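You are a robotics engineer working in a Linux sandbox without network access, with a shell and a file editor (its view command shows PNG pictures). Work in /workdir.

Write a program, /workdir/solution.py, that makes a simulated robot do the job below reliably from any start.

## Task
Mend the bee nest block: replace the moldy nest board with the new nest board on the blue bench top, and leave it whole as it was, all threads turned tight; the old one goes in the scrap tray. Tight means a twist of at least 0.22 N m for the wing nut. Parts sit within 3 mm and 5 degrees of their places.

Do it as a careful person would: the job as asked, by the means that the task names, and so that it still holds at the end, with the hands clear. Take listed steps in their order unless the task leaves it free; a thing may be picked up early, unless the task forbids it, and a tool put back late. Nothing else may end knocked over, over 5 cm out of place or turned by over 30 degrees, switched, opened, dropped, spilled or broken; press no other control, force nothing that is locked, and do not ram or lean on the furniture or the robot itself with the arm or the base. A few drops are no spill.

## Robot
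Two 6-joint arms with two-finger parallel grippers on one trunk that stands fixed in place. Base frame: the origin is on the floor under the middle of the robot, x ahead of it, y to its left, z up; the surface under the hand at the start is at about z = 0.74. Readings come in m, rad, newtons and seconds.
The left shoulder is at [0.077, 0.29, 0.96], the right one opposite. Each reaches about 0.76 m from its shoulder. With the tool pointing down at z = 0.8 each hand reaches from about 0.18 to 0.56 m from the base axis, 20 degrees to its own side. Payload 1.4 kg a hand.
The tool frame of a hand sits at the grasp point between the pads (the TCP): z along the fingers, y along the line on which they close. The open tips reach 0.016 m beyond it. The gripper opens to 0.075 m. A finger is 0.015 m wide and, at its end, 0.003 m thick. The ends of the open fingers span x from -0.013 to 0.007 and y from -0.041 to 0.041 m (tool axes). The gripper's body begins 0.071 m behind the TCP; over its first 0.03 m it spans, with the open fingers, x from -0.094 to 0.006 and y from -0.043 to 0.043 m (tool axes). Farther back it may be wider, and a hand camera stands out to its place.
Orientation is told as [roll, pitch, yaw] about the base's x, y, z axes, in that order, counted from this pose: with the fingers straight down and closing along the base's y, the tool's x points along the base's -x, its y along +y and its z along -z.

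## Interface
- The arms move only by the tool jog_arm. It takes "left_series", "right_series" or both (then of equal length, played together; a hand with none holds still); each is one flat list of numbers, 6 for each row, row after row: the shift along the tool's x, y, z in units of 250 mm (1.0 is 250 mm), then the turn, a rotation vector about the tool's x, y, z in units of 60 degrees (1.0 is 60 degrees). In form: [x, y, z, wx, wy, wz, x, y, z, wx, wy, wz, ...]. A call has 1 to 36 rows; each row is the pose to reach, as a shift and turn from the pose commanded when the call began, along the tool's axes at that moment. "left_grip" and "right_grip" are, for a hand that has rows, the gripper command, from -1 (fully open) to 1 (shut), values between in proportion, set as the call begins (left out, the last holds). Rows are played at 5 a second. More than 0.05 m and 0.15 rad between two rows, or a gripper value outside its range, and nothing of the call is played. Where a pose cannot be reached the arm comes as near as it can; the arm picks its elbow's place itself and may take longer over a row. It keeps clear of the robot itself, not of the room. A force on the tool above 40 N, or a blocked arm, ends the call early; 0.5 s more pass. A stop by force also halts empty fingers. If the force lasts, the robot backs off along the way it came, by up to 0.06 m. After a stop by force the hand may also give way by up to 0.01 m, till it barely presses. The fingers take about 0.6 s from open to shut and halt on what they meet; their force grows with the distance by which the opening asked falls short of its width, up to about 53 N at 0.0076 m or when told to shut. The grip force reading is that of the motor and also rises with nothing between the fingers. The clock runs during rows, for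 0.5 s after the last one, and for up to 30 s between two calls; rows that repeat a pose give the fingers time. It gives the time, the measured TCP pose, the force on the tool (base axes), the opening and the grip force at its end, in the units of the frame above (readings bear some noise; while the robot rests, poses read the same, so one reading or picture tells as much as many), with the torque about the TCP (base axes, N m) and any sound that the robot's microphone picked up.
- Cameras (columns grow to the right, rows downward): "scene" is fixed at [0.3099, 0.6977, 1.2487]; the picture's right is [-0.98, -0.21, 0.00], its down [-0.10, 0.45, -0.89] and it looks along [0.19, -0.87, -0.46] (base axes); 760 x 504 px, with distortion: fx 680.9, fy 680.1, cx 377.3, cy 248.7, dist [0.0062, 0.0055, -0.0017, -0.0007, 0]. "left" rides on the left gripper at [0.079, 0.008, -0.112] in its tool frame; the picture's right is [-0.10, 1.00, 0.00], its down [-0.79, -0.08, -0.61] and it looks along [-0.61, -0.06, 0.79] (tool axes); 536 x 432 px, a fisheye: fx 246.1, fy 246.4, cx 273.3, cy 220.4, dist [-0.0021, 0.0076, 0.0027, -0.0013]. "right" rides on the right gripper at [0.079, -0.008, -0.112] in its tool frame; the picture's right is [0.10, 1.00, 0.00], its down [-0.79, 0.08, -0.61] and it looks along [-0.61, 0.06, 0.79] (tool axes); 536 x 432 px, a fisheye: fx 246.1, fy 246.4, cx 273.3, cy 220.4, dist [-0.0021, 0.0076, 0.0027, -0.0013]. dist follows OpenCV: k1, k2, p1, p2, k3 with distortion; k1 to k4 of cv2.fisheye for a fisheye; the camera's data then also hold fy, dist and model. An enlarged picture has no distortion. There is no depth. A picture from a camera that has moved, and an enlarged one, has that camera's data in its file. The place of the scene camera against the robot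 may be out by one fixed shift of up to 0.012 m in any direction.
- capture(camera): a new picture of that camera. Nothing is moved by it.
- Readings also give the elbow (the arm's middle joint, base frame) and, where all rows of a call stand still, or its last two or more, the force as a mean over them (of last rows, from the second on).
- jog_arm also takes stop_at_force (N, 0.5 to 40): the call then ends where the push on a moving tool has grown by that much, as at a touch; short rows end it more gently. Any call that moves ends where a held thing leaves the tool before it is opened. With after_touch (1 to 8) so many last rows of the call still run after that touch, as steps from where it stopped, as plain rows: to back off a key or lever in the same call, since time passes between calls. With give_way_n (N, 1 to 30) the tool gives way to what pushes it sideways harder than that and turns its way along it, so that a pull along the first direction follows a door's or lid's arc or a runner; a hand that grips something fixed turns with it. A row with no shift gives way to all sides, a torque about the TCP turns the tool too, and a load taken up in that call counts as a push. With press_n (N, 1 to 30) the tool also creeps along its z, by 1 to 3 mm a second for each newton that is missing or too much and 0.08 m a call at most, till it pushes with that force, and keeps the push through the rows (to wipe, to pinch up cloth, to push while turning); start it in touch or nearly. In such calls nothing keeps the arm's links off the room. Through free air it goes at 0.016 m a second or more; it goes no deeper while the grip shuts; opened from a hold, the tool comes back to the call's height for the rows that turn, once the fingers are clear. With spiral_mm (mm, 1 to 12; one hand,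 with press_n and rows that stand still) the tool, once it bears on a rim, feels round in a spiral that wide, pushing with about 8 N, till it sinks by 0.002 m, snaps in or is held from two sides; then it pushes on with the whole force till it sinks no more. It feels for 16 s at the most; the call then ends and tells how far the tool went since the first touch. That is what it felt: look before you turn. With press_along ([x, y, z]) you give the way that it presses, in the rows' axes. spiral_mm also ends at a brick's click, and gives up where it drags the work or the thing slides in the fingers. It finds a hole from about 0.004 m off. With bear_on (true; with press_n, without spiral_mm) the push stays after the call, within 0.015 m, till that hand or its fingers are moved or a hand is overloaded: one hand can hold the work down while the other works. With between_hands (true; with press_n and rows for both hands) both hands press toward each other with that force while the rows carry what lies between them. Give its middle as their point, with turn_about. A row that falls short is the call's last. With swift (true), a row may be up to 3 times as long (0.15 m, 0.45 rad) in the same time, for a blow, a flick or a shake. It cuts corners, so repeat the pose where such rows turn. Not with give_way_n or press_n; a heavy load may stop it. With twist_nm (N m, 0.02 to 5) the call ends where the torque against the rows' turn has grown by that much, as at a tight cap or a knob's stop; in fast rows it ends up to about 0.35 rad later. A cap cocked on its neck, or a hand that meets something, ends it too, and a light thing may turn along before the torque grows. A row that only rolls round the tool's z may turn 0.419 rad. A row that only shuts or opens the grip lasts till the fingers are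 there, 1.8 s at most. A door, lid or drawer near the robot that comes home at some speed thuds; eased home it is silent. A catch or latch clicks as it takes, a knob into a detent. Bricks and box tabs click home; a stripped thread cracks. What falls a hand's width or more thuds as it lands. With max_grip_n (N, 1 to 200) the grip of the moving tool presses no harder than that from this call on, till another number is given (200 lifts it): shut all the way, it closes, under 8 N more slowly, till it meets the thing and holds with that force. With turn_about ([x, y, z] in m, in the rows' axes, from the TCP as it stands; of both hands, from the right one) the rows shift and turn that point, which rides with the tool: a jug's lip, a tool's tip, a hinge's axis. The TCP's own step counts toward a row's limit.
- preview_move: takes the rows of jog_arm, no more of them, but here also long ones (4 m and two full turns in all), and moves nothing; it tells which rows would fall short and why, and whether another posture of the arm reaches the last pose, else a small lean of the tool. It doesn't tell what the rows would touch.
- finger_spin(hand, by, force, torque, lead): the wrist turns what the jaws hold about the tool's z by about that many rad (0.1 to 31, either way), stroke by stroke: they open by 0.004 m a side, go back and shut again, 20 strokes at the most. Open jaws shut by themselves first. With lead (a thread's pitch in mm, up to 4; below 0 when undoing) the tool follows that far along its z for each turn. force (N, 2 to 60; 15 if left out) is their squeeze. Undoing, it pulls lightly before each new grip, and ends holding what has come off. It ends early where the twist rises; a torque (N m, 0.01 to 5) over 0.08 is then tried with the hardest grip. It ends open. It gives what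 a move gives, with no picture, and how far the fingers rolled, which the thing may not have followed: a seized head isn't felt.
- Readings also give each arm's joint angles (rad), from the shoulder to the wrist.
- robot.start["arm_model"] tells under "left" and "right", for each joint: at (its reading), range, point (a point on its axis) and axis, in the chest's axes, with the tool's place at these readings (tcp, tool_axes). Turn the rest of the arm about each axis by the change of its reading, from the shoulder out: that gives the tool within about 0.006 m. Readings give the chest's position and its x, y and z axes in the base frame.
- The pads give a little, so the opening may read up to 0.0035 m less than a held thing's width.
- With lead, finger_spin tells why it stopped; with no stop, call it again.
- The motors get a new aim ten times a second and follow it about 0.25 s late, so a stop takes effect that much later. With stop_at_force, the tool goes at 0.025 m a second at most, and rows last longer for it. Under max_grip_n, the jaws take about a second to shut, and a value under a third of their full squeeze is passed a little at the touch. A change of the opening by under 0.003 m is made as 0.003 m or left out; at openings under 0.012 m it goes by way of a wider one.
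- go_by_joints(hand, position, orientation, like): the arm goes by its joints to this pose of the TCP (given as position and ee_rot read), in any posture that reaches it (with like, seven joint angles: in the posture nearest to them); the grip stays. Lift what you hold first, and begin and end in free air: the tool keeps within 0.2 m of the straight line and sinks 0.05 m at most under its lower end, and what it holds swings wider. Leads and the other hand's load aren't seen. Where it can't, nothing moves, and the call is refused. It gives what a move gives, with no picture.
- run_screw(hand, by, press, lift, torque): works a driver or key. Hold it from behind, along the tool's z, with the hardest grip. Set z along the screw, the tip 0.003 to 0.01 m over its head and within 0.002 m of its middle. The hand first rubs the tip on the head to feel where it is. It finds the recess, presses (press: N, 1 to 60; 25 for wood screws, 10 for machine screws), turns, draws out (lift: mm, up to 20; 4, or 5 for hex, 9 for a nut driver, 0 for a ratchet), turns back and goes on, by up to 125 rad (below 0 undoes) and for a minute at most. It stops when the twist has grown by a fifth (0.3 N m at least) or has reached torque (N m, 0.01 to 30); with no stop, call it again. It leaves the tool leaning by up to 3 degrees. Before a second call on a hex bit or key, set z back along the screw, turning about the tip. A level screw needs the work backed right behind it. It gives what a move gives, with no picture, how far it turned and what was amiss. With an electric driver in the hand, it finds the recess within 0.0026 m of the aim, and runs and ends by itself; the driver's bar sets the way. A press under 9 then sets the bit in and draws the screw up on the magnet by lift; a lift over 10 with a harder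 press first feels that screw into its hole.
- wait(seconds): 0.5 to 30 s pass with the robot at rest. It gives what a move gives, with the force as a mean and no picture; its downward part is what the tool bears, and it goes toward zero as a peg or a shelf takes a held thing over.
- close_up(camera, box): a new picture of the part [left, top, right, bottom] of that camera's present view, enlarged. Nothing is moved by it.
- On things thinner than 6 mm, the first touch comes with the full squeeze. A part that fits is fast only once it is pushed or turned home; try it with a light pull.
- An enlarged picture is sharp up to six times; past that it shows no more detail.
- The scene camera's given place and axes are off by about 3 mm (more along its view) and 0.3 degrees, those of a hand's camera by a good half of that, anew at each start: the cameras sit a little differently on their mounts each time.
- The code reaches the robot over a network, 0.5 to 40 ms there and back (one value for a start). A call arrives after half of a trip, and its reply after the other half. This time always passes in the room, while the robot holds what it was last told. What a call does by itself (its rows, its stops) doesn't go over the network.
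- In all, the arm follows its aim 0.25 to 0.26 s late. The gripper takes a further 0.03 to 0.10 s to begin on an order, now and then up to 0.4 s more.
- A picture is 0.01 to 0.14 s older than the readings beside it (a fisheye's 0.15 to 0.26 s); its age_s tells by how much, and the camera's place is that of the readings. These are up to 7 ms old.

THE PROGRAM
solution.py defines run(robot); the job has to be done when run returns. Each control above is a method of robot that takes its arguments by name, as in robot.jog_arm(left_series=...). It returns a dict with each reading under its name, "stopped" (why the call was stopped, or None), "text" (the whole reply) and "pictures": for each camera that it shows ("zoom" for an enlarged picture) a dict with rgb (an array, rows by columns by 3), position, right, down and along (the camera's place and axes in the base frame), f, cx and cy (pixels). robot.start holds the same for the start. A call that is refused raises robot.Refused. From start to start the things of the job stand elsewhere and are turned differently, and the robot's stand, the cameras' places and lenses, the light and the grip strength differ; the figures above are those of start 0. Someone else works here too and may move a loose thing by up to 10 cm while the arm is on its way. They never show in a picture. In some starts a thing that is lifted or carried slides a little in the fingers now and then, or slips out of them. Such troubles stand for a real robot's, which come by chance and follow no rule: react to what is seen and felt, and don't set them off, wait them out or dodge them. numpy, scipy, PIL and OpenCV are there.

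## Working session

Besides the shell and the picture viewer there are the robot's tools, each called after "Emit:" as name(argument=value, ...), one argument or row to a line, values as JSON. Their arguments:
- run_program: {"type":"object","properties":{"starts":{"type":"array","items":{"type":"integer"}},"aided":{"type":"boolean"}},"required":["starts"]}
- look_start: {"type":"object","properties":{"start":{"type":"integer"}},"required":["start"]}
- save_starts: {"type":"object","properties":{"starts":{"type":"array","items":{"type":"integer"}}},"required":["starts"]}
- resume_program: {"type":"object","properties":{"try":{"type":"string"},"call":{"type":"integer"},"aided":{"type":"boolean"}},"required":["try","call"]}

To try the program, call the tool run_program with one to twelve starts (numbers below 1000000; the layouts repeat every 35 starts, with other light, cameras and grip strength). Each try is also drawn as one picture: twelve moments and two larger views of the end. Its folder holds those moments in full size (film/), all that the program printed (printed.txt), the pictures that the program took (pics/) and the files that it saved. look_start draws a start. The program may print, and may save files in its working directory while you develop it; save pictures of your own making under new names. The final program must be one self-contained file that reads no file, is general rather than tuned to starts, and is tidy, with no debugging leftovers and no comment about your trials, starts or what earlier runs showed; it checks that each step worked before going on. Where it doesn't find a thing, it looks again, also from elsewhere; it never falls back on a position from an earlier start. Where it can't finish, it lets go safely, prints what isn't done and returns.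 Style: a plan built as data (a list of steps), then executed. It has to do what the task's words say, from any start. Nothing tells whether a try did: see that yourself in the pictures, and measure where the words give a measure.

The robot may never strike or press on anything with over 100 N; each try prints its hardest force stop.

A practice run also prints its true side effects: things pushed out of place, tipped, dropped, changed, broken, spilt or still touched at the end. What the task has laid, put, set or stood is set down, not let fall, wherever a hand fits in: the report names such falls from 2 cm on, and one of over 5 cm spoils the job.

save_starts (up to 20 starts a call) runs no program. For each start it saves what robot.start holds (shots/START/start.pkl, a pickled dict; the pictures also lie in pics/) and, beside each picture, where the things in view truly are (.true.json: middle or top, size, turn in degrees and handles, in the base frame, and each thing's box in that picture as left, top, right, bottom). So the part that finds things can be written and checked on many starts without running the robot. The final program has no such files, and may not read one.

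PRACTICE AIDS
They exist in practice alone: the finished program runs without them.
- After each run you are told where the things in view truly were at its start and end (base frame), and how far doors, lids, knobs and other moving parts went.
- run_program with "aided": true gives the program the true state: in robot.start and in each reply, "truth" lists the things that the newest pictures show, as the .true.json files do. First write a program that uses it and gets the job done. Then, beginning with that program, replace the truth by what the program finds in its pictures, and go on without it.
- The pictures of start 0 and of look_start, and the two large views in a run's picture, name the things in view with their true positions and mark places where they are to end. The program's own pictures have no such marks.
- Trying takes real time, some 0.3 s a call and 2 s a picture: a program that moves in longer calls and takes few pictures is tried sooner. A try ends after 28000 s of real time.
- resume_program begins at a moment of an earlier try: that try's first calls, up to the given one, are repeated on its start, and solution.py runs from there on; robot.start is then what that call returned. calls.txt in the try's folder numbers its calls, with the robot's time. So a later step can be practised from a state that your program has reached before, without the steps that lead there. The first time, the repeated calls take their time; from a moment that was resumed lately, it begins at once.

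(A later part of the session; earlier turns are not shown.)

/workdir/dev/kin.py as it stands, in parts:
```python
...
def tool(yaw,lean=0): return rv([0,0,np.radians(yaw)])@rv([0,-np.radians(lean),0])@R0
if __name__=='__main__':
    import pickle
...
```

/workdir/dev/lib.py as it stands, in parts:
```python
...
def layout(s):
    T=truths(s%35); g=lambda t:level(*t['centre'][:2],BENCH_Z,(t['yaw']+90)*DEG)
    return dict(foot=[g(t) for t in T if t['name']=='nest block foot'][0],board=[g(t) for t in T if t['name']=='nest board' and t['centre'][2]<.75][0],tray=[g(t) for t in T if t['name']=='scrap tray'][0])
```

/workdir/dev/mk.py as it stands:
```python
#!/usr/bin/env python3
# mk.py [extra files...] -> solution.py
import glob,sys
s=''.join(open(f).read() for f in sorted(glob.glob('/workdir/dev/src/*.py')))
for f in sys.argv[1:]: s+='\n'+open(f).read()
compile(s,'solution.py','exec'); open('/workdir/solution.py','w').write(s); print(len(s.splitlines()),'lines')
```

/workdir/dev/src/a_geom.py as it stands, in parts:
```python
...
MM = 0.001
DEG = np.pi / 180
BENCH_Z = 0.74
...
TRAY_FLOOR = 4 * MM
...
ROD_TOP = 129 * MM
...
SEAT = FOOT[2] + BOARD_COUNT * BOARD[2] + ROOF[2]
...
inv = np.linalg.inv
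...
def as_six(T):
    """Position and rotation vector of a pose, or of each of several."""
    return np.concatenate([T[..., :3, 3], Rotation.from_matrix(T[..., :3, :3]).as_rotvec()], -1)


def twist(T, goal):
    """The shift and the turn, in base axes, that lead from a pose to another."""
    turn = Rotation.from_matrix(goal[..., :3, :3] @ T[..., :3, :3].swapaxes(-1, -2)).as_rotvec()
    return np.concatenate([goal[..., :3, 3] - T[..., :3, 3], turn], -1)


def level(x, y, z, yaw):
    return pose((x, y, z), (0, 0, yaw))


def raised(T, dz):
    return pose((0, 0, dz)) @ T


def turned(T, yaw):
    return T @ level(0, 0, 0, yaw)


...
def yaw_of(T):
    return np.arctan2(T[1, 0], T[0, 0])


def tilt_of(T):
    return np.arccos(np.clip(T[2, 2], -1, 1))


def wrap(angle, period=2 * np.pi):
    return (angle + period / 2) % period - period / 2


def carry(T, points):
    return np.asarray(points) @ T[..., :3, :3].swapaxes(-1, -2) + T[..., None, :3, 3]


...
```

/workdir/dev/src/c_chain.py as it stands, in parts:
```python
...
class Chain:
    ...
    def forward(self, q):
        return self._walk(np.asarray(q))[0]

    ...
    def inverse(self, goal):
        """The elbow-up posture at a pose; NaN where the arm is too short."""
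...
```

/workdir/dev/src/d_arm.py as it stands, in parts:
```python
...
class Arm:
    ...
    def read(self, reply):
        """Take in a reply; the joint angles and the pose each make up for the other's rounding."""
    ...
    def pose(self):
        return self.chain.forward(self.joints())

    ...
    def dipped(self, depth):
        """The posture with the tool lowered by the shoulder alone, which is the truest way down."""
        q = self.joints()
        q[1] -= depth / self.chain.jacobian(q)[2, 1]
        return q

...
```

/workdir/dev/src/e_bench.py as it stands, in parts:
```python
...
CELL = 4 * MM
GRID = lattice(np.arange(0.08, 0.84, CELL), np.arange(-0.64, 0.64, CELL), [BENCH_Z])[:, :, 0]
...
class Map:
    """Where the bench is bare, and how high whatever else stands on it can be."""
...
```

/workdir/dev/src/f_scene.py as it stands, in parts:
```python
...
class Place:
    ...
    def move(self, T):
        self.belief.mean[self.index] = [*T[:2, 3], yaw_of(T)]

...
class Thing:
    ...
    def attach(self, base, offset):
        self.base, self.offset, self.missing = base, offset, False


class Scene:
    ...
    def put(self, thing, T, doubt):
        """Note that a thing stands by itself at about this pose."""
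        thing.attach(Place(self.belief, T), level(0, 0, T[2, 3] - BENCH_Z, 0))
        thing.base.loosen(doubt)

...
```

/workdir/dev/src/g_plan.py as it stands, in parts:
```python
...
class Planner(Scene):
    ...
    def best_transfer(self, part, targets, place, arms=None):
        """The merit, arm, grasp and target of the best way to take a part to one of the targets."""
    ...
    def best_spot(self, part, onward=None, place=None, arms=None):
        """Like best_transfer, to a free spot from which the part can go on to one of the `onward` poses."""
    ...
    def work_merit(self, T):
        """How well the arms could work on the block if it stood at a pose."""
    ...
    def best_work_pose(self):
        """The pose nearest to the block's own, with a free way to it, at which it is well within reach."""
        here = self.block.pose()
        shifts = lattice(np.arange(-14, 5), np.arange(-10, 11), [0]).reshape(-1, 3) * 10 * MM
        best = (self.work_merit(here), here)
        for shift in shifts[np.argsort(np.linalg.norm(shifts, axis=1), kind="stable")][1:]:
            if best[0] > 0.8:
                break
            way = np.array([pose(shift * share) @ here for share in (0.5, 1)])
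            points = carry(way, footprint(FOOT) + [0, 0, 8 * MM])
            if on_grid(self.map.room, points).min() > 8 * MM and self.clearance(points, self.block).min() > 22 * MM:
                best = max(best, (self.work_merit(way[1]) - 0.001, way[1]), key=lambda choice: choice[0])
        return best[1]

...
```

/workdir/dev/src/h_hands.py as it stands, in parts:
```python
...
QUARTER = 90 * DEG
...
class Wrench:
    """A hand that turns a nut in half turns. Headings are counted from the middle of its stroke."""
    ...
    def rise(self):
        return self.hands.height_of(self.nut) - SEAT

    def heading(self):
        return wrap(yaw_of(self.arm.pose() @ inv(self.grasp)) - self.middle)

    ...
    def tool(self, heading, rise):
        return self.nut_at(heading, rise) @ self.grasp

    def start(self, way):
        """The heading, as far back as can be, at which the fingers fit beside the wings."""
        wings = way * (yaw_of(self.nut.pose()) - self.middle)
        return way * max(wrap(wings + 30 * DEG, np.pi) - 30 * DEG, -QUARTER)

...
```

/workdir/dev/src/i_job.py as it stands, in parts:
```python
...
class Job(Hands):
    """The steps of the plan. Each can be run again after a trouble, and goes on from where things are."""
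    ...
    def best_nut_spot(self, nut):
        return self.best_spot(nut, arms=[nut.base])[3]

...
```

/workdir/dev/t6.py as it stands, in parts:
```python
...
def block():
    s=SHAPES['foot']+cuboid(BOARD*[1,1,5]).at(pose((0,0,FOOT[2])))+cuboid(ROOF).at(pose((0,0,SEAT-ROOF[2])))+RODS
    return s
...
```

View /workdir/dev/v.png

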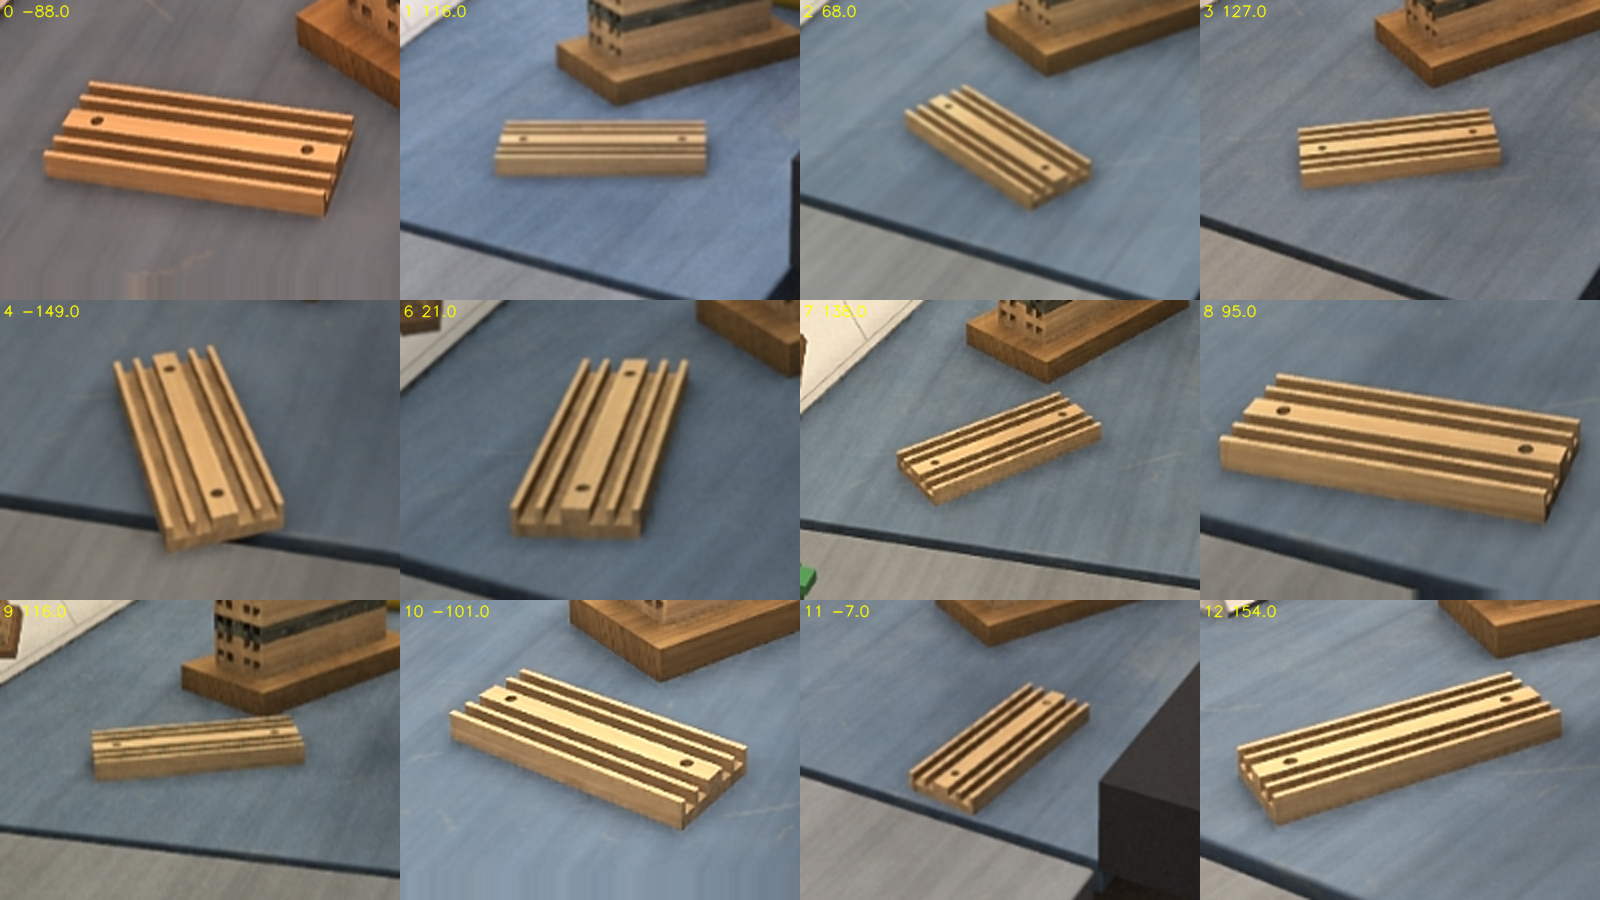

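```bash
cd /workdir; cat > dev/p1.py <<'E'
import sys; sys.path.insert(0,'/workdir/dev'); from lib import *
class Fake: pass
def setup(s):
    r=Fake(); r.start=pickle.load(open(f'/workdir/shots/{s}/start.pkl','rb')); J=Job(r); L=layout(s)
    J.block.move(L['foot']); J.foot.missing=False; J.put(J.new,L['board'],0); J.put(J.tray,L['tray'],0); J.moldy=J.layers[2]; J.new.seat=J.moldy.seat
    M=Map.__new__(Map); bx=L['foot'][0,3]; X,Y=GRID[...,0],GRID[...,1]
    M.bare=(X>bx-.19)&(X<bx+.21)&(Y>-.33)&(Y<.45); M.room=ndimage.distance_transform_edt(M.bare)*CELL; M.gaps=np.full(GRID.shape[:2]+(16,),1.); J.map=M
    return J
def fmt(T): return '(%.0f,%.0f,%.0f)'%(T[0,3]*1e3,T[1,3]*1e3,yaw_of(T)/DEG)
if __name__=='__main__':
  for s in map(int,sys.argv[1:]):
    J=setup(s); t=time.time(); o=f'{s} {fmt(J.block.pose())} wm %.2f'%J.work_merit(J.block.pose())
    W=J.best_work_pose(); o+=' ->%s %.2f'%(((W-J.block.pose())[:2,3]*1e3).round(),J.work_merit(W)); J.block.move(W); o+=' t%.1f'%(time.time()-t)
    try:
      for n in J.nuts:
        w=Wrench(J,n); n.attach(w.arm,inv(w.grasp)); w.arm.motors=w.arm.chain.inverse(w.tool(QUARTER,.03)); T=J.best_nut_spot(n); J.put(n,T,0); o+=' | n %s %s'%(w.arm.side[0],fmt(T))
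      o+=' t%.1f'%(time.time()-t)
      top=None
      for l in J.layers[:2:-1]:
        if top is None: m,a,g,T=J.best_spot(l,(J.block.pose()@l.seat)[None],J.block); o+=' | pile %s'%fmt(T)
        else: u=raised(top.pose(),top.size[2]); m,a,g,T=J.best_transfer(l,np.array([u,turned(u,np.pi)]),top.base)
        o+=' %s%.2f'%(a.side[0],m); J.put(l,T,0); top=l
      o+=' t%.1f'%(time.time()-t)
      spots=np.array([level(x * MM, 0, TRAY_FLOOR, (yaw + flip) * DEG) for flip in (0, 180) for x, yaw in ((0, 0), (12, 0), (-12, 0), (0, 10), (0, -10), (10, 10), (-10, 10),(10, -10), (-10, -10))])
      def bring(p,ts,pl):
        m,a,g,T=J.best_transfer(p,ts,pl); o='%s%.2f'%(a.side[0] if a else '-',m)
        if m<.25:
            d,a,g,S=J.best_spot(p,ts,pl); o+=' via %s%.2f %s'%(a.side[0],d,fmt(S))
            if d>m+.1: J.put(p,S,0); m,a,g,T=J.best_transfer(p,ts,pl); o+=' %s%.2f'%(a.side[0],m)
        return T,o
      T,x=bring(J.moldy,J.tray.pose()@spots,J.tray.base); o+=' | tray '+x; J.put(J.moldy,T,0)
      for l in [J.new]+J.layers[3:]:
        seat=J.block.pose()@l.seat; T,x=bring(l,np.array([seat,turned(seat,np.pi)] if l is J.new else [seat]),J.block); o+=' | '+x; l.attach(J.block,l.seat)
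    except Trouble as e: o+=' !! %s'%e
    print(o,'t%.1f'%(time.time()-t),flush=True)
E
(timeout 560 python3 dev/p1.py $(seq 0 17) > /tmp/a.txt 2>&1 & timeout 560 python3 dev/p1.py $(seq 18 34) > /tmp/b.txt 2>&1; wait); cat /tmp/a.txt /tmp/b.txt
```

```text
0 (455,35,60) wm 0.75 ->[-10.   0.] 1.07 t0.1 | n l (360,120,60) | n r (360,-100,140) t1.4 | pile (380,240,120) l0.89 l1.00 l1.00 t4.0 | tray r1.00 | l1.00 | l1.00 | l1.00 | l1.00 t4.2
1 (405,85,60) wm 1.07 ->[0. 0.] 1.07 t0.1 | n l (480,220,20) | n l (480,0,20) t1.2 | pile (320,360,20) l0.86 l1.00 l1.00 t3.1 | tray l1.00 | l1.00 | l1.00 | l1.00 | l1.00 t3.4
2 (405,85,60) wm 1.07 ->[0. 0.] 1.07 t0.1 | n l (500,220,0) | n l (480,0,20) t1.2 | pile (300,140,60) l0.94 l1.00 l1.00 t3.3 | tray r1.00 | l1.00 | l1.00 | l1.00 | l1.00 t3.6
3 (455,135,60) wm 1.07 ->[0. 0.] 1.07 t0.1 | n l (540,260,100) | n l (340,160,60) t1.3 | pile (320,20,100) l0.51 l1.00 l1.00 t3.0 | tray r1.00 | l1.00 | l1.00 | l1.00 | l1.00 t3.3
4 (405,-65,60) wm 1.00 ->[0. 0.] 1.00 t0.1 | n r (320,20,60) | n r (280,-80,120) t1.3 | pile (520,-100,60) r0.94 r1.00 r1.00 t3.8 | tray r1.00 | l0.59 | r1.00 | r1.00 | r1.00 t4.0
5 (505,85,60) wm -1.01 ->[-30.   0.] 0.85 t0.6 | n l (560,220,100) | n l (360,120,60) t1.7 | pile (420,400,0) l0.84 l1.00 l1.00 t3.2 | tray r1.00 | l1.00 | l1.00 | l1.00 | l1.00 t3.4
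6 (405,-65,60) wm 1.00 ->[0. 0.] 1.00 t0.1 | n r (320,20,60) | n r (280,-80,120) t1.3 | pile (520,-100,60) r0.94 r1.00 r1.00 t3.7 | tray r1.00 | l0.59 | r1.00 | r1.00 | r1.00 t3.9
7 (405,-15,60) wm 1.07 ->[0. 0.] 1.07 t0.1 | n l (480,120,0) | n r (300,-140,120) t1.3 | pile (300,40,60) l0.94 l1.00 l1.00 t3.9 | tray r1.00 | l1.00 | l1.00 | l1.00 | l1.00 t4.1
8 (405,35,60) wm 1.07 ->[0. 0.] 1.07 t0.1 | n l (460,180,20) | n l (280,40,60) t1.3 | pile (320,180,20) l0.92 l1.00 l1.00 t3.5 | tray r1.00 | l1.00 | l1.00 | l1.00 | l1.00 t3.7
9 (455,85,60) wm 1.07 ->[0. 0.] 1.07 t0.1 | n l (560,200,80) | n l (320,80,60) t1.5 | pile (340,240,80) l0.90 l1.00 l1.00 t3.6 | tray r1.00 | l1.00 | l1.00 | l1.00 | l1.00 t3.9
10 (455,-65,60) wm -1.01 ->[-50.   0.] 1.00 t1.6 | n r (320,20,60) | n r (460,-180,0) t2.8 | pile (560,-160,80) r0.91 r1.00 r1.00 t4.7 | tray r1.00 | l0.61 | r1.00 | r1.00 | r1.00 t4.9
11 (405,35,60) wm 1.07 ->[0. 0.] 1.07 t0.1 | n l (460,180,20) | n r (320,-100,140) t1.2 | pile (300,80,60) l0.94 l1.00 l1.00 t3.5 | tray r1.00 | l1.00 | l1.00 | l1.00 | l1.00 t3.7
12 (455,-65,60) wm -1.01 ->[-50.   0.] 1.00 t1.6 | n r (320,20,60) | n r (460,-180,0) t2.7 | pile (540,-160,100) r0.92 r1.00 r1.00 t4.6 | tray r1.00 | r1.00 | r1.00 | r1.00 | r1.00 t4.8
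13 (405,85,60) wm 1.07 ->[0. 0.] 1.07 t0.1 | n l (520,60,40) | n l (480,0,20) t1.1 | pile (280,180,80) l0.92 l1.00 l1.00 t3.8 | tray r1.00 | l1.00 | l1.00 | l1.00 | l1.00 t4.0
14 (505,85,60) wm -1.01 ->[-30.   0.] 0.84 t0.8 | n l (540,220,20) | n l (360,120,60) t1.9 | pile (600,400,0) l0.75 l1.00 l1.00 t4.1 | tray r1.00 | l1.00 | l0.94 | l1.00 | l1.00 t4.4
15 (455,-15,60) wm -0.88 ->[-20.  20.] 0.92 t0.7 | n l (360,100,60) | n r (480,-120,0) t1.8 | pile (420,240,80) l0.80 l1.00 l1.00 t3.7 | tray r1.00 | l0.90 | l0.90 | l0.90 | l0.90 t4.0
16 (505,135,60) wm -0.53 ->[-20. -20.] 0.86 t0.6 | n l (540,260,20) | n l (360,120,60) t1.6 | pile (420,240,60) l0.93 l1.00 l1.00 t3.4 | tray r1.00 | l1.00 | l1.00 | l1.00 | l1.00 t3.7
17 (455,85,60) wm 1.07 ->[0. 0.] 1.07 t0.1 | n l (380,180,60) | n l (320,80,60) t1.2 | pile (340,300,80) l0.88 l1.00 l1.00 t3.4 | tray r1.00 | l1.00 | l1.00 | l1.00 | l1.00 t3.7
18 (505,135,60) wm -0.53 ->[-20. -20.] 0.86 t0.8 | n l (540,260,20) | n l (360,120,60) t1.9 | pile (380,260,100) l0.91 l1.00 l1.00 t3.6 | tray l1.00 | l0.95 | l1.00 | l1.00 | l1.00 t3.8
19 (405,-15,60) wm 1.07 ->[0. 0.] 1.07 t0.1 | n l (500,120,0) | n r (300,-140,120) t1.2 | pile (300,40,60) l0.94 l1.00 l1.00 t3.7 | tray r1.00 | l1.00 | l1.00 | l1.00 | l1.00 t4.1
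20 (405,-15,60) wm 1.07 ->[0. 0.] 1.07 t0.1 | n l (500,120,0) | n r (300,-140,120) t1.2 | pile (300,40,60) l0.94 l1.00 l1.00 t4.1 | tray r1.00 | l1.00 | l1.00 | l1.00 | l1.00 t4.4
21 (355,85,60) wm 1.07 ->[0. 0.] 1.07 t0.1 | n l (420,220,20) | n l (420,-20,20) t1.2 | pile (500,100,80) l0.93 l1.00 l1.00 t4.3 | tray r1.00 | l1.00 | l1.00 | l1.00 | l1.00 t4.6
22 (455,-65,60) wm -1.01 ->[-50.   0.] 1.00 t1.0 | n r (320,20,60) | n r (460,-180,0) t2.2 | pile (560,-160,80) r0.91 r1.00 r1.00 t4.3 | tray r1.00 | l0.59 | r1.00 | r1.00 | r1.00 t4.5
23 (455,85,60) wm 1.07 ->[0. 0.] 1.07 t0.1 | n l (520,220,20) | n l (320,80,60) t1.3 | pile (380,240,20) l0.91 l1.00 l1.00 t3.7 | tray r1.00 | l1.00 | l1.00 | l1.00 | l1.00 t4.0
24 (405,35,60) wm 1.07 ->[0. 0.] 1.07 t0.1 | n l (520,140,80) | n l (280,40,60) t1.4 | pile (320,180,80) l0.92 l1.00 l1.00 t4.0 | tray r1.00 | l1.00 | l1.00 | l1.00 | l1.00 t4.3
25 (505,-65,60) wm -1.01 ->[-90.  40.] 0.93 t3.8 | n l (560,180,60) | n r (360,-180,0) t5.3 | pile (520,-80,60) r0.94 r1.00 r1.00 t7.6 | tray r1.00 | l1.00 | r1.00 | r1.00 | r1.00 t7.9
26 (505,35,60) wm -1.01 ->[-40.  30.] 0.94 t2.0 | n l (400,180,60) | n l (360,-80,60) t3.1 | pile (540,-40,60) r0.85 r1.00 r1.00 t4.9 | tray r1.00 | l1.00 | r1.00 | r1.00 | r1.00 t5.2
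27 (405,-65,60) wm 1.02 ->[0. 0.] 1.02 t0.1 | n r (320,20,60) | n r (280,-80,120) t1.2 | pile (520,-100,60) r0.94 r1.00 r1.00 t3.5 | tray r1.00 | l0.60 | r1.00 | r1.00 | r1.00 t3.7
28 (455,35,60) wm 0.74 ->[-10.   0.] 1.07 t0.1 | n l (500,180,20) | n r (360,-100,140) t1.2 | pile (360,120,60) l0.94 l1.00 l1.00 t3.4 | tray r1.00 | l1.00 | l1.00 | l1.00 | l1.00 t3.7
29 (455,35,60) wm 0.74 ->[-10.   0.] 1.07 t0.1 | n l (360,120,60) | n r (360,-100,140) t1.2 | pile (380,240,120) l0.89 l1.00 l1.00 t3.1 | tray r1.00 | l1.00 | l1.00 | l1.00 | l1.00 t3.3
30 (405,-65,60) wm 1.00 ->[0. 0.] 1.00 t0.1 | n r (320,20,60) | n r (280,-80,120) t1.3 | pile (360,120,0) r0.90 r1.00 r1.00 t3.3 | tray r1.00 | l0.35 | r1.00 | r1.00 | r1.00 t3.5
31 (405,-65,60) wm 1.01 ->[0. 0.] 1.01 t0.1 | n r (320,20,60) | n r (280,-80,120) t1.1 | pile (520,-100,60) r0.94 r1.00 r1.00 t3.4 | tray r1.00 | l0.60 | r1.00 | r1.00 | r1.00 t3.6
32 (405,85,60) wm 1.07 ->[0. 0.] 1.07 t0.1 | n l (480,220,20) | n l (280,100,60) t1.1 | pile (520,60,60) l0.94 l0.94 r1.00 t3.3 | tray r1.00 | l1.00 | l0.77 | l0.94 | l1.00 t3.5
33 (455,85,60) wm 1.07 ->[0. 0.] 1.07 t0.1 | n l (520,220,20) | n l (320,80,60) t1.1 | pile (380,200,60) l0.93 l1.00 l1.00 t3.1 | tray r1.00 | l1.00 | l1.00 | l1.00 | l1.00 t3.4
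34 (405,35,60) wm 1.07 ->[0. 0.] 1.07 t0.1 | n l (500,160,0) | n l (340,-120,0) t1.1 | pile (520,280,80) l0.86 l1.00 l1.00 t3.3 | tray r1.00 | l1.00 | l1.00 | l1.00 | l1.00 t3.5
```

```bash
cd /workdir; ls runs/013_start1/pics; df -h /workdir | tail -1; cat runs/013_start1/calls.txt | head; python3 - <<'E'
def sub(f,a,b):
    s=open(f).read(); assert s.count(a)==1,(f,a,s.count(a)); open(f,'w').write(s.replace(a,b))
sub('/workdir/dev/src/g_plan.py','''        best = (self.work_merit(here), here)
''','''        best = (self.work_merit(here) + 0.3, here)
''')
E
cat > dev/log.py <<'E'
# ---- development logging (never part of the final program)
import pickle, time, traceback, builtins
np.set_printoptions(precision=1,suppress=True,linewidth=220)
_G={'t':0.0,'n':0,'replies':[],'f':None,'truth':{},'t0':time.time(),'job':None}
def L(*a):
    if _G['f'] is None: _G['f']=open(_G.get('logname','log.txt'),'w')
    builtins.print('%4d %6.1f'%(_G['n'],_G['t']),*a,file=_G['f'],flush=True)
def print(*a):
    L('##',*a)
    if not str(a[0]).startswith('done'): builtins.print('%d %.0fs'%(_G['n'],_G['t']),*a)
    if not _G.get('replay'): pickle.dump(_G['replies'],open('replies.pkl','wb'))
class _Rec:
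    def __init__(s,r): s.r=r; s.Refused=r.Refused; s.start=r.start; _G['replies'].append(('start',{},r.start))
    def __getattr__(s,name):
        def call(**k):
            try: rep=getattr(s.r,name)(**k)
            except s.r.Refused as e:
                _G['replies'].append((name,k,str(e))); L('REFUSED',name,e); raise
            _G['n']+=1; _G['t']=rep.get('t',_G['t'])
            slim={a:b for a,b in rep.items() if a!='pictures'}
            slim['pictures']={c:{**{a:b for a,b in p.items() if a!='rgb'},'sum':int(np.asarray(p['rgb'],np.int64).sum())} for c,p in rep.get('pictures',{}).items()}
            _G['replies'].append((name,k,slim))
            if rep.get('truth'): _G['truth']=rep['truth']
            if rep.get('stopped'): L('STOP',rep['stopped'][:150])
            for l in rep.get('text','').split('\n'):
                if any(w in l for w in('sound','hear','thud','click','crack')): L('SOUND',l[:150])
            return rep
        return call
def _fmt(T): return '(%.1f %.1f %.1f | %.1f t%.1f)'%(*(T[:3,3]*1e3),yaw_of(T)/DEG,tilt_of(T)/DEG)
def _true(thing):
    key={'foot':'foot','board':'nest board','roof':'roof','nut':'wing nut','tray':'scrap tray'}[thing.kind]
    if thing.base is None: return ''
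    c=carry(thing.pose(),[[0,0,(ROD_TOP if thing.kind=='foot' else thing.size[2])/2]])[0]
    T=[t for t in _G['truth'] if key in t['name'] and 'centre' in t]
    if not T: return ''
    t=min(T,key=lambda t:np.linalg.norm(t['centre']-c))
    return 'TRUE d%s yaw %.0f tilt %s'%((t['centre']-c)*1e3,wrap((t['yaw']+(0 if thing.kind=='nut' else 90))*DEG-yaw_of(thing.pose()),np.pi)/DEG,t['tilt'])
def _wrap(cls,name,after=None,before=None):
    f=getattr(cls,name)
    def g(s,*a,**k):
        x=before(s,*a,**k) if before else None
        r=f(s,*a,**k)
        if after: after(s,r,x,*a,**k)
        return r
    setattr(cls,name,g)
_fs=fit_shape
def fit_shape(picture,shape,guesses,spread):
    r=_fs(picture,shape,guesses,spread); _G.setdefault('fits',[]).append((r,picture,shape,guesses[0])); return r
def _fit_after(s,r,x,arm,thing,T,spread,*a,**k):
    F=[f for f in _G['fits'] if f[0]]; b=max(F,key=lambda f:f[0].quality,default=None)
    L('   fit',thing.name,arm.side[0],*(('q %.2f n %d'%(b[0].quality,len(b[0].hits)),'d',as_six(inv(b[3])@b[0].pose)*1e3,'sd',np.sqrt(np.diag(b[0].covariance))*1e3) if b else ['none']),'' if r else 'FAILED')
    if 'hook' in _G: _G['hook'](s,arm,thing,T,spread,b,r)
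_wrap(Scene,'fit',_fit_after,lambda s,*a,**k:_G.__setitem__('fits',[]))
_wrap(Scene,'learn',lambda s,r,x,arm,thing,fit:L('   learn s %.0f'%s.belief.surprise,_fmt(thing.pose()),_true(thing),'' if r else 'REJECTED'))
_wrap(Scene,'gauge_held',lambda s,r,x,p,*a:L('  held',p.name,'moved',as_six(inv(x)@p.offset)*1e3,'w %.1f'%(p.base.opening*1e3),_fmt(p.pose()),_true(p)),lambda s,p,*a:p.offset)
_wrap(Scene,'gauge_nut',lambda s,r,x,arm,n,**k:L('  nut rise %.2f'%((n.offset[2,3]-SEAT)*1e3),'yaw %.0f'%(yaw_of(n.pose())/DEG),_true(n)))
_wrap(Scene,'shades',lambda s,r,x,arm:L('shades',np.round(r*100)))
_wrap(Arm,'find_fingers',lambda s,r,x:L('fingers',s.side,r,s.belief.mean[s.mount]*1e3))
_wrap(Arm,'line',lambda s,r,x,goal,*a,**k:L('    line',s.side[0],'go',x,'err',twist(goal,s.pose())*1e3),lambda s,goal,*a,**k:twist(s.pose(),goal)[:3]*1e3)
_wrap(Arm,'dip',lambda s,r,x,d:L('    dip %.1f went'%(d*1e3),twist(x,s.pose())*1e3),lambda s,d:s.pose())
_wrap(Arm,'grip',lambda s,r,x,o:L('    grip %.0f -> %.1f'%(o*1e3,s.opening*1e3),'F',s.reply[s.side+'_gripper_force'],'moved',twist(x,s.pose())*1e3),lambda s,o:s.pose())
_wrap(Hands,'travel',lambda s,r,x,arm,goal:L('  travel',arm.side[0],_fmt(arm.pose()),'err',twist(goal,arm.pose())*1e3))
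def _lu(s,r,x,p,aim):
    arm=p.base; land=inv(s.block.pose())@arm.chain.forward(arm.dipped(r))@p.offset
    L('  line_up calls',_G['n']-x,'drop %.1f'%(r*1e3),'aim',aim*1e3,'landing',_fmt(land))
_wrap(Hands,'line_up',_lu,lambda s,*a:_G['n'])
_wrap(Planner,'best_transfer',lambda s,r,x,p,*a,**k:L(' transfer',p.name,'%.2f'%r[0],*((r[1].side,'grasp',_fmt(r[2]),_fmt(r[3])) if r[1] else ())))
_wrap(Planner,'best_spot',lambda s,r,x,p,*a,**k:L(' spot',p.name,'%.2f'%r[0],r[1].side,'grasp',_fmt(r[2]),_fmt(r[3])))
_wrap(Planner,'best_work_pose',lambda s,r,x:L(' work pose',_fmt(s.block.pose()),_fmt(r),'%.2f'%s.work_merit(r)))
_wrap(Wrench,'turn',lambda s,r,x,h,pace,push,**k:L('  turn %.0f -> %.0f'%(x/DEG,s.heading()/DEG),'push',push,'T %.2f'%s.arm.twist,'w %.1f'%(s.arm.opening*1e3),'err',twist(s.tool(s.heading(),s.rise()),s.arm.pose())*1e3,'' if r else 'TWIST'),lambda s,*a,**k:s.heading())
_wrap(Wrench,'is_free',lambda s,r,x,held:L('  free?',r,'%.1f'%(((s.arm.pose()@held)[2,3]-BENCH_Z-SEAT)*1e3)))
_wrap(Job,'__init__',lambda s,r,x,robot:_G.__setitem__('job',s))
_run=run
def run(robot):
    try: _run(_Rec(robot))
    except Exception:
        print('CRASH',traceback.format_exc()[-700:])
    print('end real %.0f s'%(time.time()-_G['t0']))
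E
python3 dev/mk.py dev/log.py
```

```text
000_left.json
000_left.png
000_right.json
000_right.png
000_scene.json
000_scene.png
/dev/vda        252G  1.9G   80G   3% /
1 0.8 s go_by_joints
2 4.3 s jog_arm
3 5.1 s go_by_joints
4 7.8 s jog_arm
5 8.8 s jog_arm
6 9.7 s jog_arm
7 10.6 s jog_arm
8 11.6 s jog_arm
9 12.5 s jog_arm
10 13.6 s jog_arm
1826 lines
```

Emit:
run_program(
  starts=[1,5,4,0],
  aided=true,
)

```text
start 1: the program ran to its end; ended at 910 s after 646 calls; force stops 0; side effects: nest board is still touched; nest moldy is still touched; picture: runs/015_start1/film.png
truly, at the start (base frame, m): nest board middle [0.405, 0.085, 0.769], turned -30.0 degrees; nest board middle [0.405, 0.085, 0.784], turned -30.0 degrees; nest board middle [0.375, 0.272, 0.747], turned 116.0 degrees; nest board middle [0.405, 0.085, 0.814], turned -30.0 degrees; nest board middle [0.405, 0.085, 0.829], turned -30.0 degrees; roof board middle [0.405, 0.085, 0.845], turned -30.0 degrees; wing nut middle [0.376, 0.035, 0.862], turned -30.0 degrees; wing nut middle [0.434, 0.135, 0.862], turned -30.0 degrees; moldy nest board middle [0.405, 0.085, 0.799], turned -30.0 degrees; scrap tray top [0.394, -0.133, 0.744], turned -94.0 degrees; scrap tray middle [0.394, -0.133, 0.751], turned -94.0 degrees; nest block foot middle [0.405, 0.085, 0.804], turned -30.0 degrees; escape cone middle [0.27, -0.35, 0.766], turned -90.0 degrees; escape cone middle [0.27, -0.42, 0.766], turned -90.0 degrees; short batten middle [0.457, -0.377, 0.749], turned 0.0 degrees; frame feeder middle [0.5, 0.583, 0.795], turned -90.0 degrees
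truly, at the end (base frame, m): nest board middle [0.388, 0.088, 0.769], turned -24.0 degrees; nest board middle [0.388, 0.088, 0.784], turned -24.0 degrees; nest board middle [0.375, 0.272, 0.747], turned 116.0 degrees; nest board middle [0.399, -0.136, 0.766], turned 86.0 degrees; nest board middle [0.525, 0.09, 0.763], turned -29.0 degrees; roof board middle [0.528, 0.088, 0.748], turned -29.0 degrees; wing nut middle [0.272, -0.016, 0.749], turned -119.0 degrees; wing nut middle [0.468, 0.227, 0.749], turned -39.0 degrees; moldy nest board middle [0.398, -0.136, 0.751], turned 86.0 degrees; scrap tray top [0.394, -0.133, 0.744], turned -94.0 degrees; scrap tray middle [0.394, -0.133, 0.751], turned -94.0 degrees; nest block foot middle [0.388, 0.088, 0.804], turned -24.0 degrees; escape cone middle [0.27, -0.35, 0.766], turned -90.0 degrees; escape cone middle [0.27, -0.42, 0.766], turned -90.0 degrees; short batten middle [0.457, -0.377, 0.749], turned 0.0 degrees; short batten middle [0.457, -0.43, 0.749], turned 0.0 degrees
277 476s trying to lay nest board 4 aside: the left arm stopped short: stopped in row 5 (left hand): the held thing left the tool; the commanded pose is now the measured one
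335 527s trying to lay nest board 4 aside: cannot find nest board 4
383 578s trying to lay nest board 4 aside: cannot find the block
425 627s trying to lay nest board 4 aside: cannot find the block
472 686s trying to put the moldy board in the scrap tray: the block is not where it was
517 742s trying to put the moldy board in the scrap tray: the block is not where it was
563 798s trying to put the moldy board in the scrap tray: the block is not where it was
637 896s trying to put the moldy board in the scrap tray: something is in the way of the moldy board
646 910s trying to put the moldy board in the scrap tray: something is in the way of the moldy board
646 910s not done: put the moldy board in the scrap tray; put the new nest board on the block; put nest board 4 on the block; put nest board 5 on the block; put the roof on the block; screw wing nut 1 on; screw wing nut 2 on; tighten wing nut 1; tighten wing nut 2; put the block back in its place; take the hands away
646 910s end real 1280 s

start 5: the program ran to its end; ended at 1344 s after 845 calls; force stops 0; side effects: none; picture: runs/015_start5/film.png
truly, at the start (base frame, m): nest board middle [0.505, 0.085, 0.769], turned -30.0 degrees; nest board middle [0.505, 0.085, 0.784], turned -30.0 degrees; nest board middle [0.509, 0.301, 0.747], turned 117.0 degrees; nest board middle [0.505, 0.085, 0.814], turned -30.0 degrees; nest board middle [0.505, 0.085, 0.829], turned -30.0 degrees; roof board middle [0.505, 0.085, 0.845], turned -30.0 degrees; wing nut middle [0.476, 0.035, 0.862], turned -30.0 degrees; wing nut middle [0.534, 0.135, 0.862], turned -30.0 degrees; moldy nest board middle [0.505, 0.085, 0.799], turned -30.0 degrees; scrap tray top [0.454, -0.112, 0.744], turned -95.0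 degrees; scrap tray middle [0.454, -0.112, 0.751], turned -95.0 degrees; nest block foot middle [0.505, 0.085, 0.804], turned -30.0 degrees; escape cone middle [0.37, -0.35, 0.766], turned -90.0 degrees
truly, at the end (base frame, m): nest board middle [0.506, 0.085, 0.769], turned -30.0 degrees; nest board middle [0.506, 0.085, 0.784], turned -30.0 degrees; nest board middle [0.506, 0.085, 0.799], turned 151.0 degrees; nest board middle [0.506, 0.086, 0.814], turned -30.0 degrees; nest board middle [0.506, 0.086, 0.829], turned -30.0 degrees; roof board middle [0.506, 0.085, 0.844], turned -30.0 degrees; wing nut middle [0.477, 0.035, 0.862], turned -151.0 degrees; wing nut middle [0.535, 0.135, 0.862], turned 64.0 degrees; moldy nest board middle [0.446, -0.112, 0.751], turned 85.0 degrees; scrap tray top [0.454, -0.112, 0.744], turned -95.0 degrees; escape cone middle [0.37, -0.42, 0.766], turned -90.0 degrees; escape cone middle [0.37, -0.35, 0.766], turned -90.0 degrees; long batten middle [0.347, -0.735, 0.749], turned -90.0 degrees; mini hive roof middle [0.42, 0.7, 0.755], turned -90.0 degrees; short batten middle [0.557, -0.43, 0.749], turned 0.0 degrees
163 278s trying to take off wing nut 2: the left arm stopped short: stopped in row 4 (left hand): the held thing left the tool; the commanded pose is now the measured one
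845 1344s The nest block is mended.
845 1344s end real 1924 s

start 4: the program ran to its end; ended at 1447 s after 901 calls; force stops 0; side effects: none; picture: runs/015_start4/film.png
truly, at the start (base frame, m): nest board middle [0.405, -0.065, 0.769], turned -30.0 degrees; nest board middle [0.405, -0.065, 0.784], turned -30.0 degrees; nest board middle [0.436, 0.206, 0.747], turned -149.0 degrees; nest board middle [0.405, -0.065, 0.814], turned -30.0 degrees; nest board middle [0.405, -0.065, 0.829], turned -30.0 degrees; roof board middle [0.405, -0.065, 0.845], turned -30.0 degrees; wing nut middle [0.376, -0.115, 0.862], turned -30.0 degrees; wing nut middle [0.434, -0.015, 0.862], turned -30.0 degrees; moldy nest board middle [0.405, -0.065, 0.799], turned -30.0 degrees; scrap tray top [0.424, -0.326, 0.744], turned -100.0 degrees; nest block foot middle [0.405, -0.065, 0.804], turned -30.0 degrees; scrap tray middle [0.424, -0.326, 0.751], turned -100.0 degrees; escape cone middle [0.27, -0.5, 0.766], turned -90.0 degrees
truly, at the end (base frame, m): nest board middle [0.407, -0.068, 0.769], turned -30.0 degrees; nest board middle [0.407, -0.068, 0.784], turned -30.0 degrees; nest board middle [0.407, -0.068, 0.799], turned -30.0 degrees; nest board middle [0.407, -0.068, 0.814], turned -30.0 degrees; nest board middle [0.407, -0.068, 0.829], turned -30.0 degrees; roof board middle [0.407, -0.068, 0.844], turned -30.0 degrees; wing nut middle [0.377, -0.118, 0.862], turned -72.0 degrees; wing nut middle [0.436, -0.018, 0.862], turned 122.0 degrees; moldy nest board middle [0.425, -0.327, 0.751], turned -100.0 degrees; scrap tray top [0.424, -0.326, 0.744], turned -100.0 degrees; escape cone middle [0.27, -0.5, 0.766], turned -90.0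 degrees; escape cone middle [0.27, -0.57, 0.766], turned -90.0 degrees; mini hive roof middle [0.32, 0.55, 0.755], turned -90.0 degrees; scrap tray middle [0.424, -0.326, 0.751], turned -100.0 degrees; frame feeder middle [0.5, 0.432, 0.795], turned -90.0 degrees; mini frame middle [0.5, 0.477, 0.795], turned -90.0 degrees
296 494s trying to put the moldy board in the scrap tray: the block is not where it was
342 572s trying to put the moldy board in the scrap tray: something is in the way of the moldy board
352 593s trying to put the moldy board in the scrap tray: something is in the way of the moldy board
356 598s trying to put the moldy board in the scrap tray: the scrap tray is not where it was
901 1447s The nest block is mended.
901 1447s end real 2052 s

start 0: the program ran to its end; ended at 772 s after 559 calls; force stops 0; side effects: nest board is still touched; picture: runs/015_start0/film.png
truly, at the start (base frame, m): nest board middle [0.455, 0.035, 0.769], turned -30.0 degrees; nest board middle [0.455, 0.035, 0.784], turned -30.0 degrees; nest board middle [0.565, 0.191, 0.747], turned -88.0 degrees; nest board middle [0.455, 0.035, 0.814], turned -30.0 degrees; nest board middle [0.455, 0.035, 0.829], turned -30.0 degrees; roof board middle [0.455, 0.035, 0.845], turned -30.0 degrees; wing nut middle [0.426, -0.015, 0.862], turned -30.0 degrees; wing nut middle [0.484, 0.085, 0.862], turned -30.0 degrees; moldy nest board middle [0.455, 0.035, 0.799], turned -30.0 degrees; scrap tray top [0.561, -0.2, 0.744], turned -118.0 degrees; nest block foot middle [0.455, 0.035, 0.804], turned -30.0 degrees; escape cone middle [0.32, -0.4, 0.766], turned -90.0 degrees; scrap tray middle [0.561, -0.2, 0.751], turned -118.0 degrees; escape cone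 middle [0.32, -0.47, 0.766], turned -90.0 degrees
truly, at the end (base frame, m): nest board middle [0.452, 0.034, 0.769], turned -31.0 degrees; nest board middle [0.451, 0.034, 0.784], turned -31.0 degrees; nest board middle [0.452, 0.034, 0.815], turned -31.0 degrees; nest board middle [0.3, -0.178, 0.778], turned 11.0 degrees; nest board middle [0.303, -0.178, 0.763], turned 11.0 degrees; roof board middle [0.304, -0.177, 0.748], turned 11.0 degrees; wing nut middle [0.386, -0.135, 0.749], turned 41.0 degrees; wing nut middle [0.361, 0.147, 0.749], turned -159.0 degrees; moldy nest board middle [0.451, 0.034, 0.8], turned -31.0 degrees; scrap tray top [0.561, -0.2, 0.744], turned -118.0 degrees; nest block foot middle [0.452, 0.035, 0.804], turned -31.0 degrees; scrap tray middle [0.561, -0.2, 0.751], turned -118.0 degrees; escape cone middle [0.32, -0.4, 0.766], turned -90.0 degrees; escape cone middle [0.32, -0.47, 0.766], turned -90.0 degrees; leaflet middle [0.821, -0.002, 0.873], turned -93.0 degrees; short batten middle [0.507, -0.427, 0.749], turned 0.0 degrees
323 526s trying to put the new nest board on the block: the new nest board is not where it was
398 608s trying to put the new nest board on the block: the new nest board sticks on the rods
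442 652s trying to put the new nest board on the block: the new nest board sticks on the rods
483 693s trying to put the new nest board on the block: the new nest board sticks on the rods
559 772s trying to put the new nest board on the block: the new nest board sticks on the rods
559 772s not done: put the new nest board on the block; put nest board 4 on the block; put nest board 5 on the block; put the roof on the block; screw wing nut 1 on; screw wing nut 2 on; tighten wing nut 1; tighten wing nut 2; put the block back in its place; take the hands away
559 772s end real 1124 s
```

```bash
cd /workdir; ls runs/015_start0; ls runs/015_start0/pics | wc -l;  ls runs/015_start0/pics | head -12; du -sh runs/015_start0; cat runs/015_start0/printed.txt | tail -20; sed -n 1,60p runs/015_start0/log.txt | cut -c1-190
```

```text
calls.txt
film
film.png
log.txt
pics
printed.txt
replies.pkl
solution.py
324
000_left.json
000_left.png
000_right.json
000_right.png
000_scene.json
000_scene.png
006_left.json
006_left.png
007_zoom.json
007_zoom.png
008_zoom.json
008_zoom.png
68M	runs/015_start0
323 526s trying to put the new nest board on the block: the new nest board is not where it was
398 608s trying to put the new nest board on the block: the new nest board sticks on the rods
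442 652s trying to put the new nest board on the block: the new nest board sticks on the rods
483 693s trying to put the new nest board on the block: the new nest board sticks on the rods
559 772s trying to put the new nest board on the block: the new nest board sticks on the rods
559 772s not done: put the new nest board on the block; put nest board 4 on the block; put nest board 5 on the block; put the roof on the block; screw wing nut 1 on; screw wing nut 2 on; tighten wing nut 1; tighten wing nut 2; put the block back in its place; take the hands away
559 772s end real 1124 s
   4    6.6   travel l (296.3 169.9 1004.0 | -179.7 t162.8) err [-0.2 -0.1  2.5 -5.8 -3.6  3.2]
   6    6.6 fingers left True [ 2.8  0.4  1.9 -0.4  1.2  1.3]
   7    6.6    fit the block l q 0.73 n 432 d [ -2.2 -15.   -0.7   8.7  29.  -66.3] sd [0.1 0.2 0.2 1.7 1.4 1.7] 
   7    6.6    learn s 1 (461.4 40.5 740.0 | 61.1 t0.0) TRUE d[-6.4 -5.5 -0.5] yaw -1 tilt 0 
   8    6.6    fit the new nest board l q 0.89 n 280 d [ 6.2 -0.9  1.9 -0.9  4.3 45.8] sd [0.5 0.1 0.5 5.8 1.8 0.7] 
   8    6.6    learn s 6 (567.7 198.7 740.0 | 2.7 t0.0) TRUE d[-2.7 -7.7 -0.5] yaw -1 tilt 0 
   9    6.6    fit the scrap tray l q 0.39 n 78 d [ -1.1 -10.1 -10.8  10.1  -3.5  23.8] sd [ 0.6  3.9  1.6 49.4 21.9 16.1] FAILED
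  10    6.6    fit the scrap tray l q 0.43 n 116 d [-13.7  14.2  13.5  14.7 -15.2  35.6] sd [3.1 2.8 2.5 6.2 6.1 5.7] 
  10    6.6    learn s 63 (544.0 604.0 740.0 | 90.0 t0.0)  REJECTED
  11    6.6    fit the scrap tray l none FAILED
  12    6.6    fit the scrap tray l q 0.40 n 116 d [  5.2 -11.2  -4.9  21.2   7.6  10.5] sd [ 3.5  7.7  3.8  7.   9.2 17. ] FAILED
  13   10.5   travel l (265.7 337.4 1003.2 | -160.0 t162.7) err [-1.  -1.4  1.7 -1.  -6.3 -1.2]
  15   10.5    fit the block l q 0.70 n 476 d [ -2.7 -24.4  -4.   10.   -7.8  21.4] sd [0.2 0.4 0.3 3.4 2.2 3.5] 
  15   10.5    learn s 14 (457.5 38.2 740.0 | 60.2 t0.0)  
  16   10.5    fit the scrap tray l q 0.45 n 80 d [ -9.    8.1  -2.9  16.5  -3.7 -84.7] sd [ 0.4  3.8  2.7 18.3 12.7 11.3] 
  16   10.5    learn s 2 (443.9 32.4 740.0 | 60.2 t0.0)  
  18   16.4   travel r (296.2 -170.1 999.1 | -180.0 t163.3) err [-0.3 -0.1 -2.4 -2.5  5.1 -0.3]
  20   16.4 fingers right True [-1.6  1.3 -1.6 -0.6 -0.6 -0. ]
  21   16.4    fit the block r q 0.74 n 502 d [-10.5  -1.2   7.5  -3.5 -25.   62.9] sd [0.3 0.1 0.3 1.1 1.4 0.8] 
  21   16.4    learn s 5 (456.1 34.9 740.0 | 59.9 t0.0) TRUE d[-1.1  0.1 -0.5] yaw 0 tilt 0 
  22   19.3   travel r (266.0 -337.5 1003.2 | 159.8 t162.5) err [ -0.7   1.3   1.7   1.1 -10.1  -2. ]
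  24   19.3    fit the block r q 0.77 n 520 d [19.4 -2.2 -0.9 -5.9  5.7 -2. ] sd [0.6 0.1 0.5 1.3 2.4 1. ] 
  24   19.3    learn s 6 (452.8 29.6 740.0 | 59.2 t0.0)  
  24   19.3 ## done: find the things on the bench
  25   23.2   travel r (297.1 -171.5 1000.4 | 179.8 t163.3) err [ 0.6 -1.5 -1.1 -1.7  4.8 -4.2]
  27   23.2    fit the block r q 0.78 n 503 d [  4.1  -2.2   0.1   2.3  -0.2 -13.2] sd [0.3 0.1 0.3 1.  1.5 0.8] 
  27   23.2    learn s 1 (452.7 29.4 740.0 | 59.2 t0.0) TRUE d[ 2.3  5.6 -0.5] yaw 1 tilt 0 
  28   23.2 shades [518. 531. 432. 532. 531.]
  28   23.2 ## done: tell which board is moldy
  28   23.2  work pose (452.7 29.4 740.0 | 59.2 t0.0) (452.7 29.4 740.0 | 59.2 t0.0) 0.62
  28   23.2 ## done: bring the block within easy reach
  30   31.1   travel l (478.9 78.1 910.9 | 149.2 t173.8) err [-2.4 -1.8  2.9 -9.6  2.6 -2.2]
  31   31.1    fit the block l q 0.79 n 406 d [-2.8  1.4  2.3 -3.3  7.7 -3.3] sd [0.1 0.1 0.2 0.9 1.7 0.8] 
  31   31.1    learn s 7 (450.7 28.9 740.0 | 59.2 t0.0) TRUE d[ 4.3  6.1 -0.5] yaw 1 tilt 0 
  32   31.1    fit the block l q 0.77 n 181 d [-0.3 -0.  -0.1 -0.5  4.1 -0.8] sd [0.1 0.1 0.2 1.  1.  1. ] 
  32   31.1    learn s 3 (450.7 28.6 740.0 | 59.2 t0.0) TRUE d[ 4.3  6.4 -0.5] yaw 1 tilt 0 
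  32   31.1    fit wing nut 1 l q 0.59 n 118 d [   0.7   -0.4    1.2    1.2    3.2 -349.8] sd [0.4 0.1 0.7 4.7 5.2 2.8] 
  32   31.1   nut rise 1.20 yaw 149 TRUE d[ 3.6  6.6 -1.7] yaw 1 tilt 0
  33   34.1     line l go [ -0.    1.3 -34.9] err [ 0.   1.5 -3.   4.6  3.3 -0.3]
  34   34.1    fit the block l q 0.76 n 180 d [-1.4 -0.8  0.1 -0.9  4.9 -0.7] sd [0.1 0.1 0.2 1.1 1.  1.1] 
  34   34.1    learn s 5 (450.8 27.5 740.0 | 59.2 t0.0) TRUE d[ 4.2  7.5 -0.5] yaw 1 tilt 0 
  34   34.1    fit wing nut 1 l q 0.58 n 119 d [ 0.8 -0.2 -0.3  1.5  3.1  2. ] sd [0.5 0.1 0.6 4.9 5.  3.1] 
  34   34.1   nut rise 0.89 yaw 149 TRUE d[ 3.5  7.7 -1.4] yaw 1 tilt 0
  35   35.6     line l go [ 0.1 -2.7  2.6] err [ 0.3  1.1  0.7  3.1 -0.7  0.1]
  36   36.9     grip 9 -> 12.0 F 19.4 moved [ 0.4 -0.3  1.2 -1.3 -1.6  0.5]
  37   39.8   turn -3 -> 90 push 0.0 T -0.06 w 12.0 err [ 1.5  0.5  0.8  4.3 -8.3 -0. ] 
  38   41.1     grip 75 -> 75.0 F 0.1 moved [-0.   0.  -0.   0.   0.1  0.1]
  40   44.7    fit the block l q 0.70 n 272 d [ 0.3 -0.5  0.4  0.4  1.4 -1.9] sd [0.1 0.1 0.2 0.8 0.8 0.7] 
  40   44.7    learn s 1 (451.4 27.4 740.0 | 59.1 t0.0) TRUE d[ 3.6  7.6 -0.5] yaw 1 tilt 0 
  40   44.7    fit wing nut 1 l q 0.62 n 116 d [  -0.7    0.1   -0.2    0.5   -2.4 -315.5] sd [0.4 0.1 0.5 4.9 5.  2.9] 
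  40   44.7   nut rise 0.97 yaw -136 TRUE d[ 2.8  7.9 -1.5] yaw 1 tilt 0
  41   46.2     line l go [ 2.7 -0.1  2.5] err [  3.   -2.2   3.4  -6.4 -11.7  -3.6]
  42   47.5     line l go [-3.   2.2 -3.4] err [ 0.9 -0.9  0.6 -3.2 -6.  -2.4]
  43   48.8     line l go [-0.9  0.9 -0.6] err [-0.1 -0.3  1.4 -0.7 -1.6 -0.1]
  44   50.1     grip 9 -> 12.0 F 20.5 moved [-0.3  0.3  0.   1.8  1.8  0.2]
  45   54.5   turn -90 -> 90 push 0.0 T -0.05 w 12.0 err [ 0.8  0.5  1.2  1.8 -2.4 -0. ] 
  46   55.8     grip 75 -> 75.0 F 0.1 moved [-1.   0.5 -0.   1.9  4.2  0.2]
  48   59.3    fit the block l q 0.70 n 270 d [ 0.3  0.2  0.4 -0.2  1.9  2.3] sd [0.1 0.1 0.1 0.7 0.8 0.7] 
  48   59.3    learn s 1 (451.4 27.7 740.0 | 59.1 t0.0) TRUE d[ 3.6  7.3 -0.5] yaw 1 tilt 0 
  48   59.3    fit wing nut 1 l q 0.62 n 122 d [ 0.7  0.2 -0.  -0.6  2.7  5.6] sd [0.4 0.1 0.5 4.7 4.9 2.9] 
```

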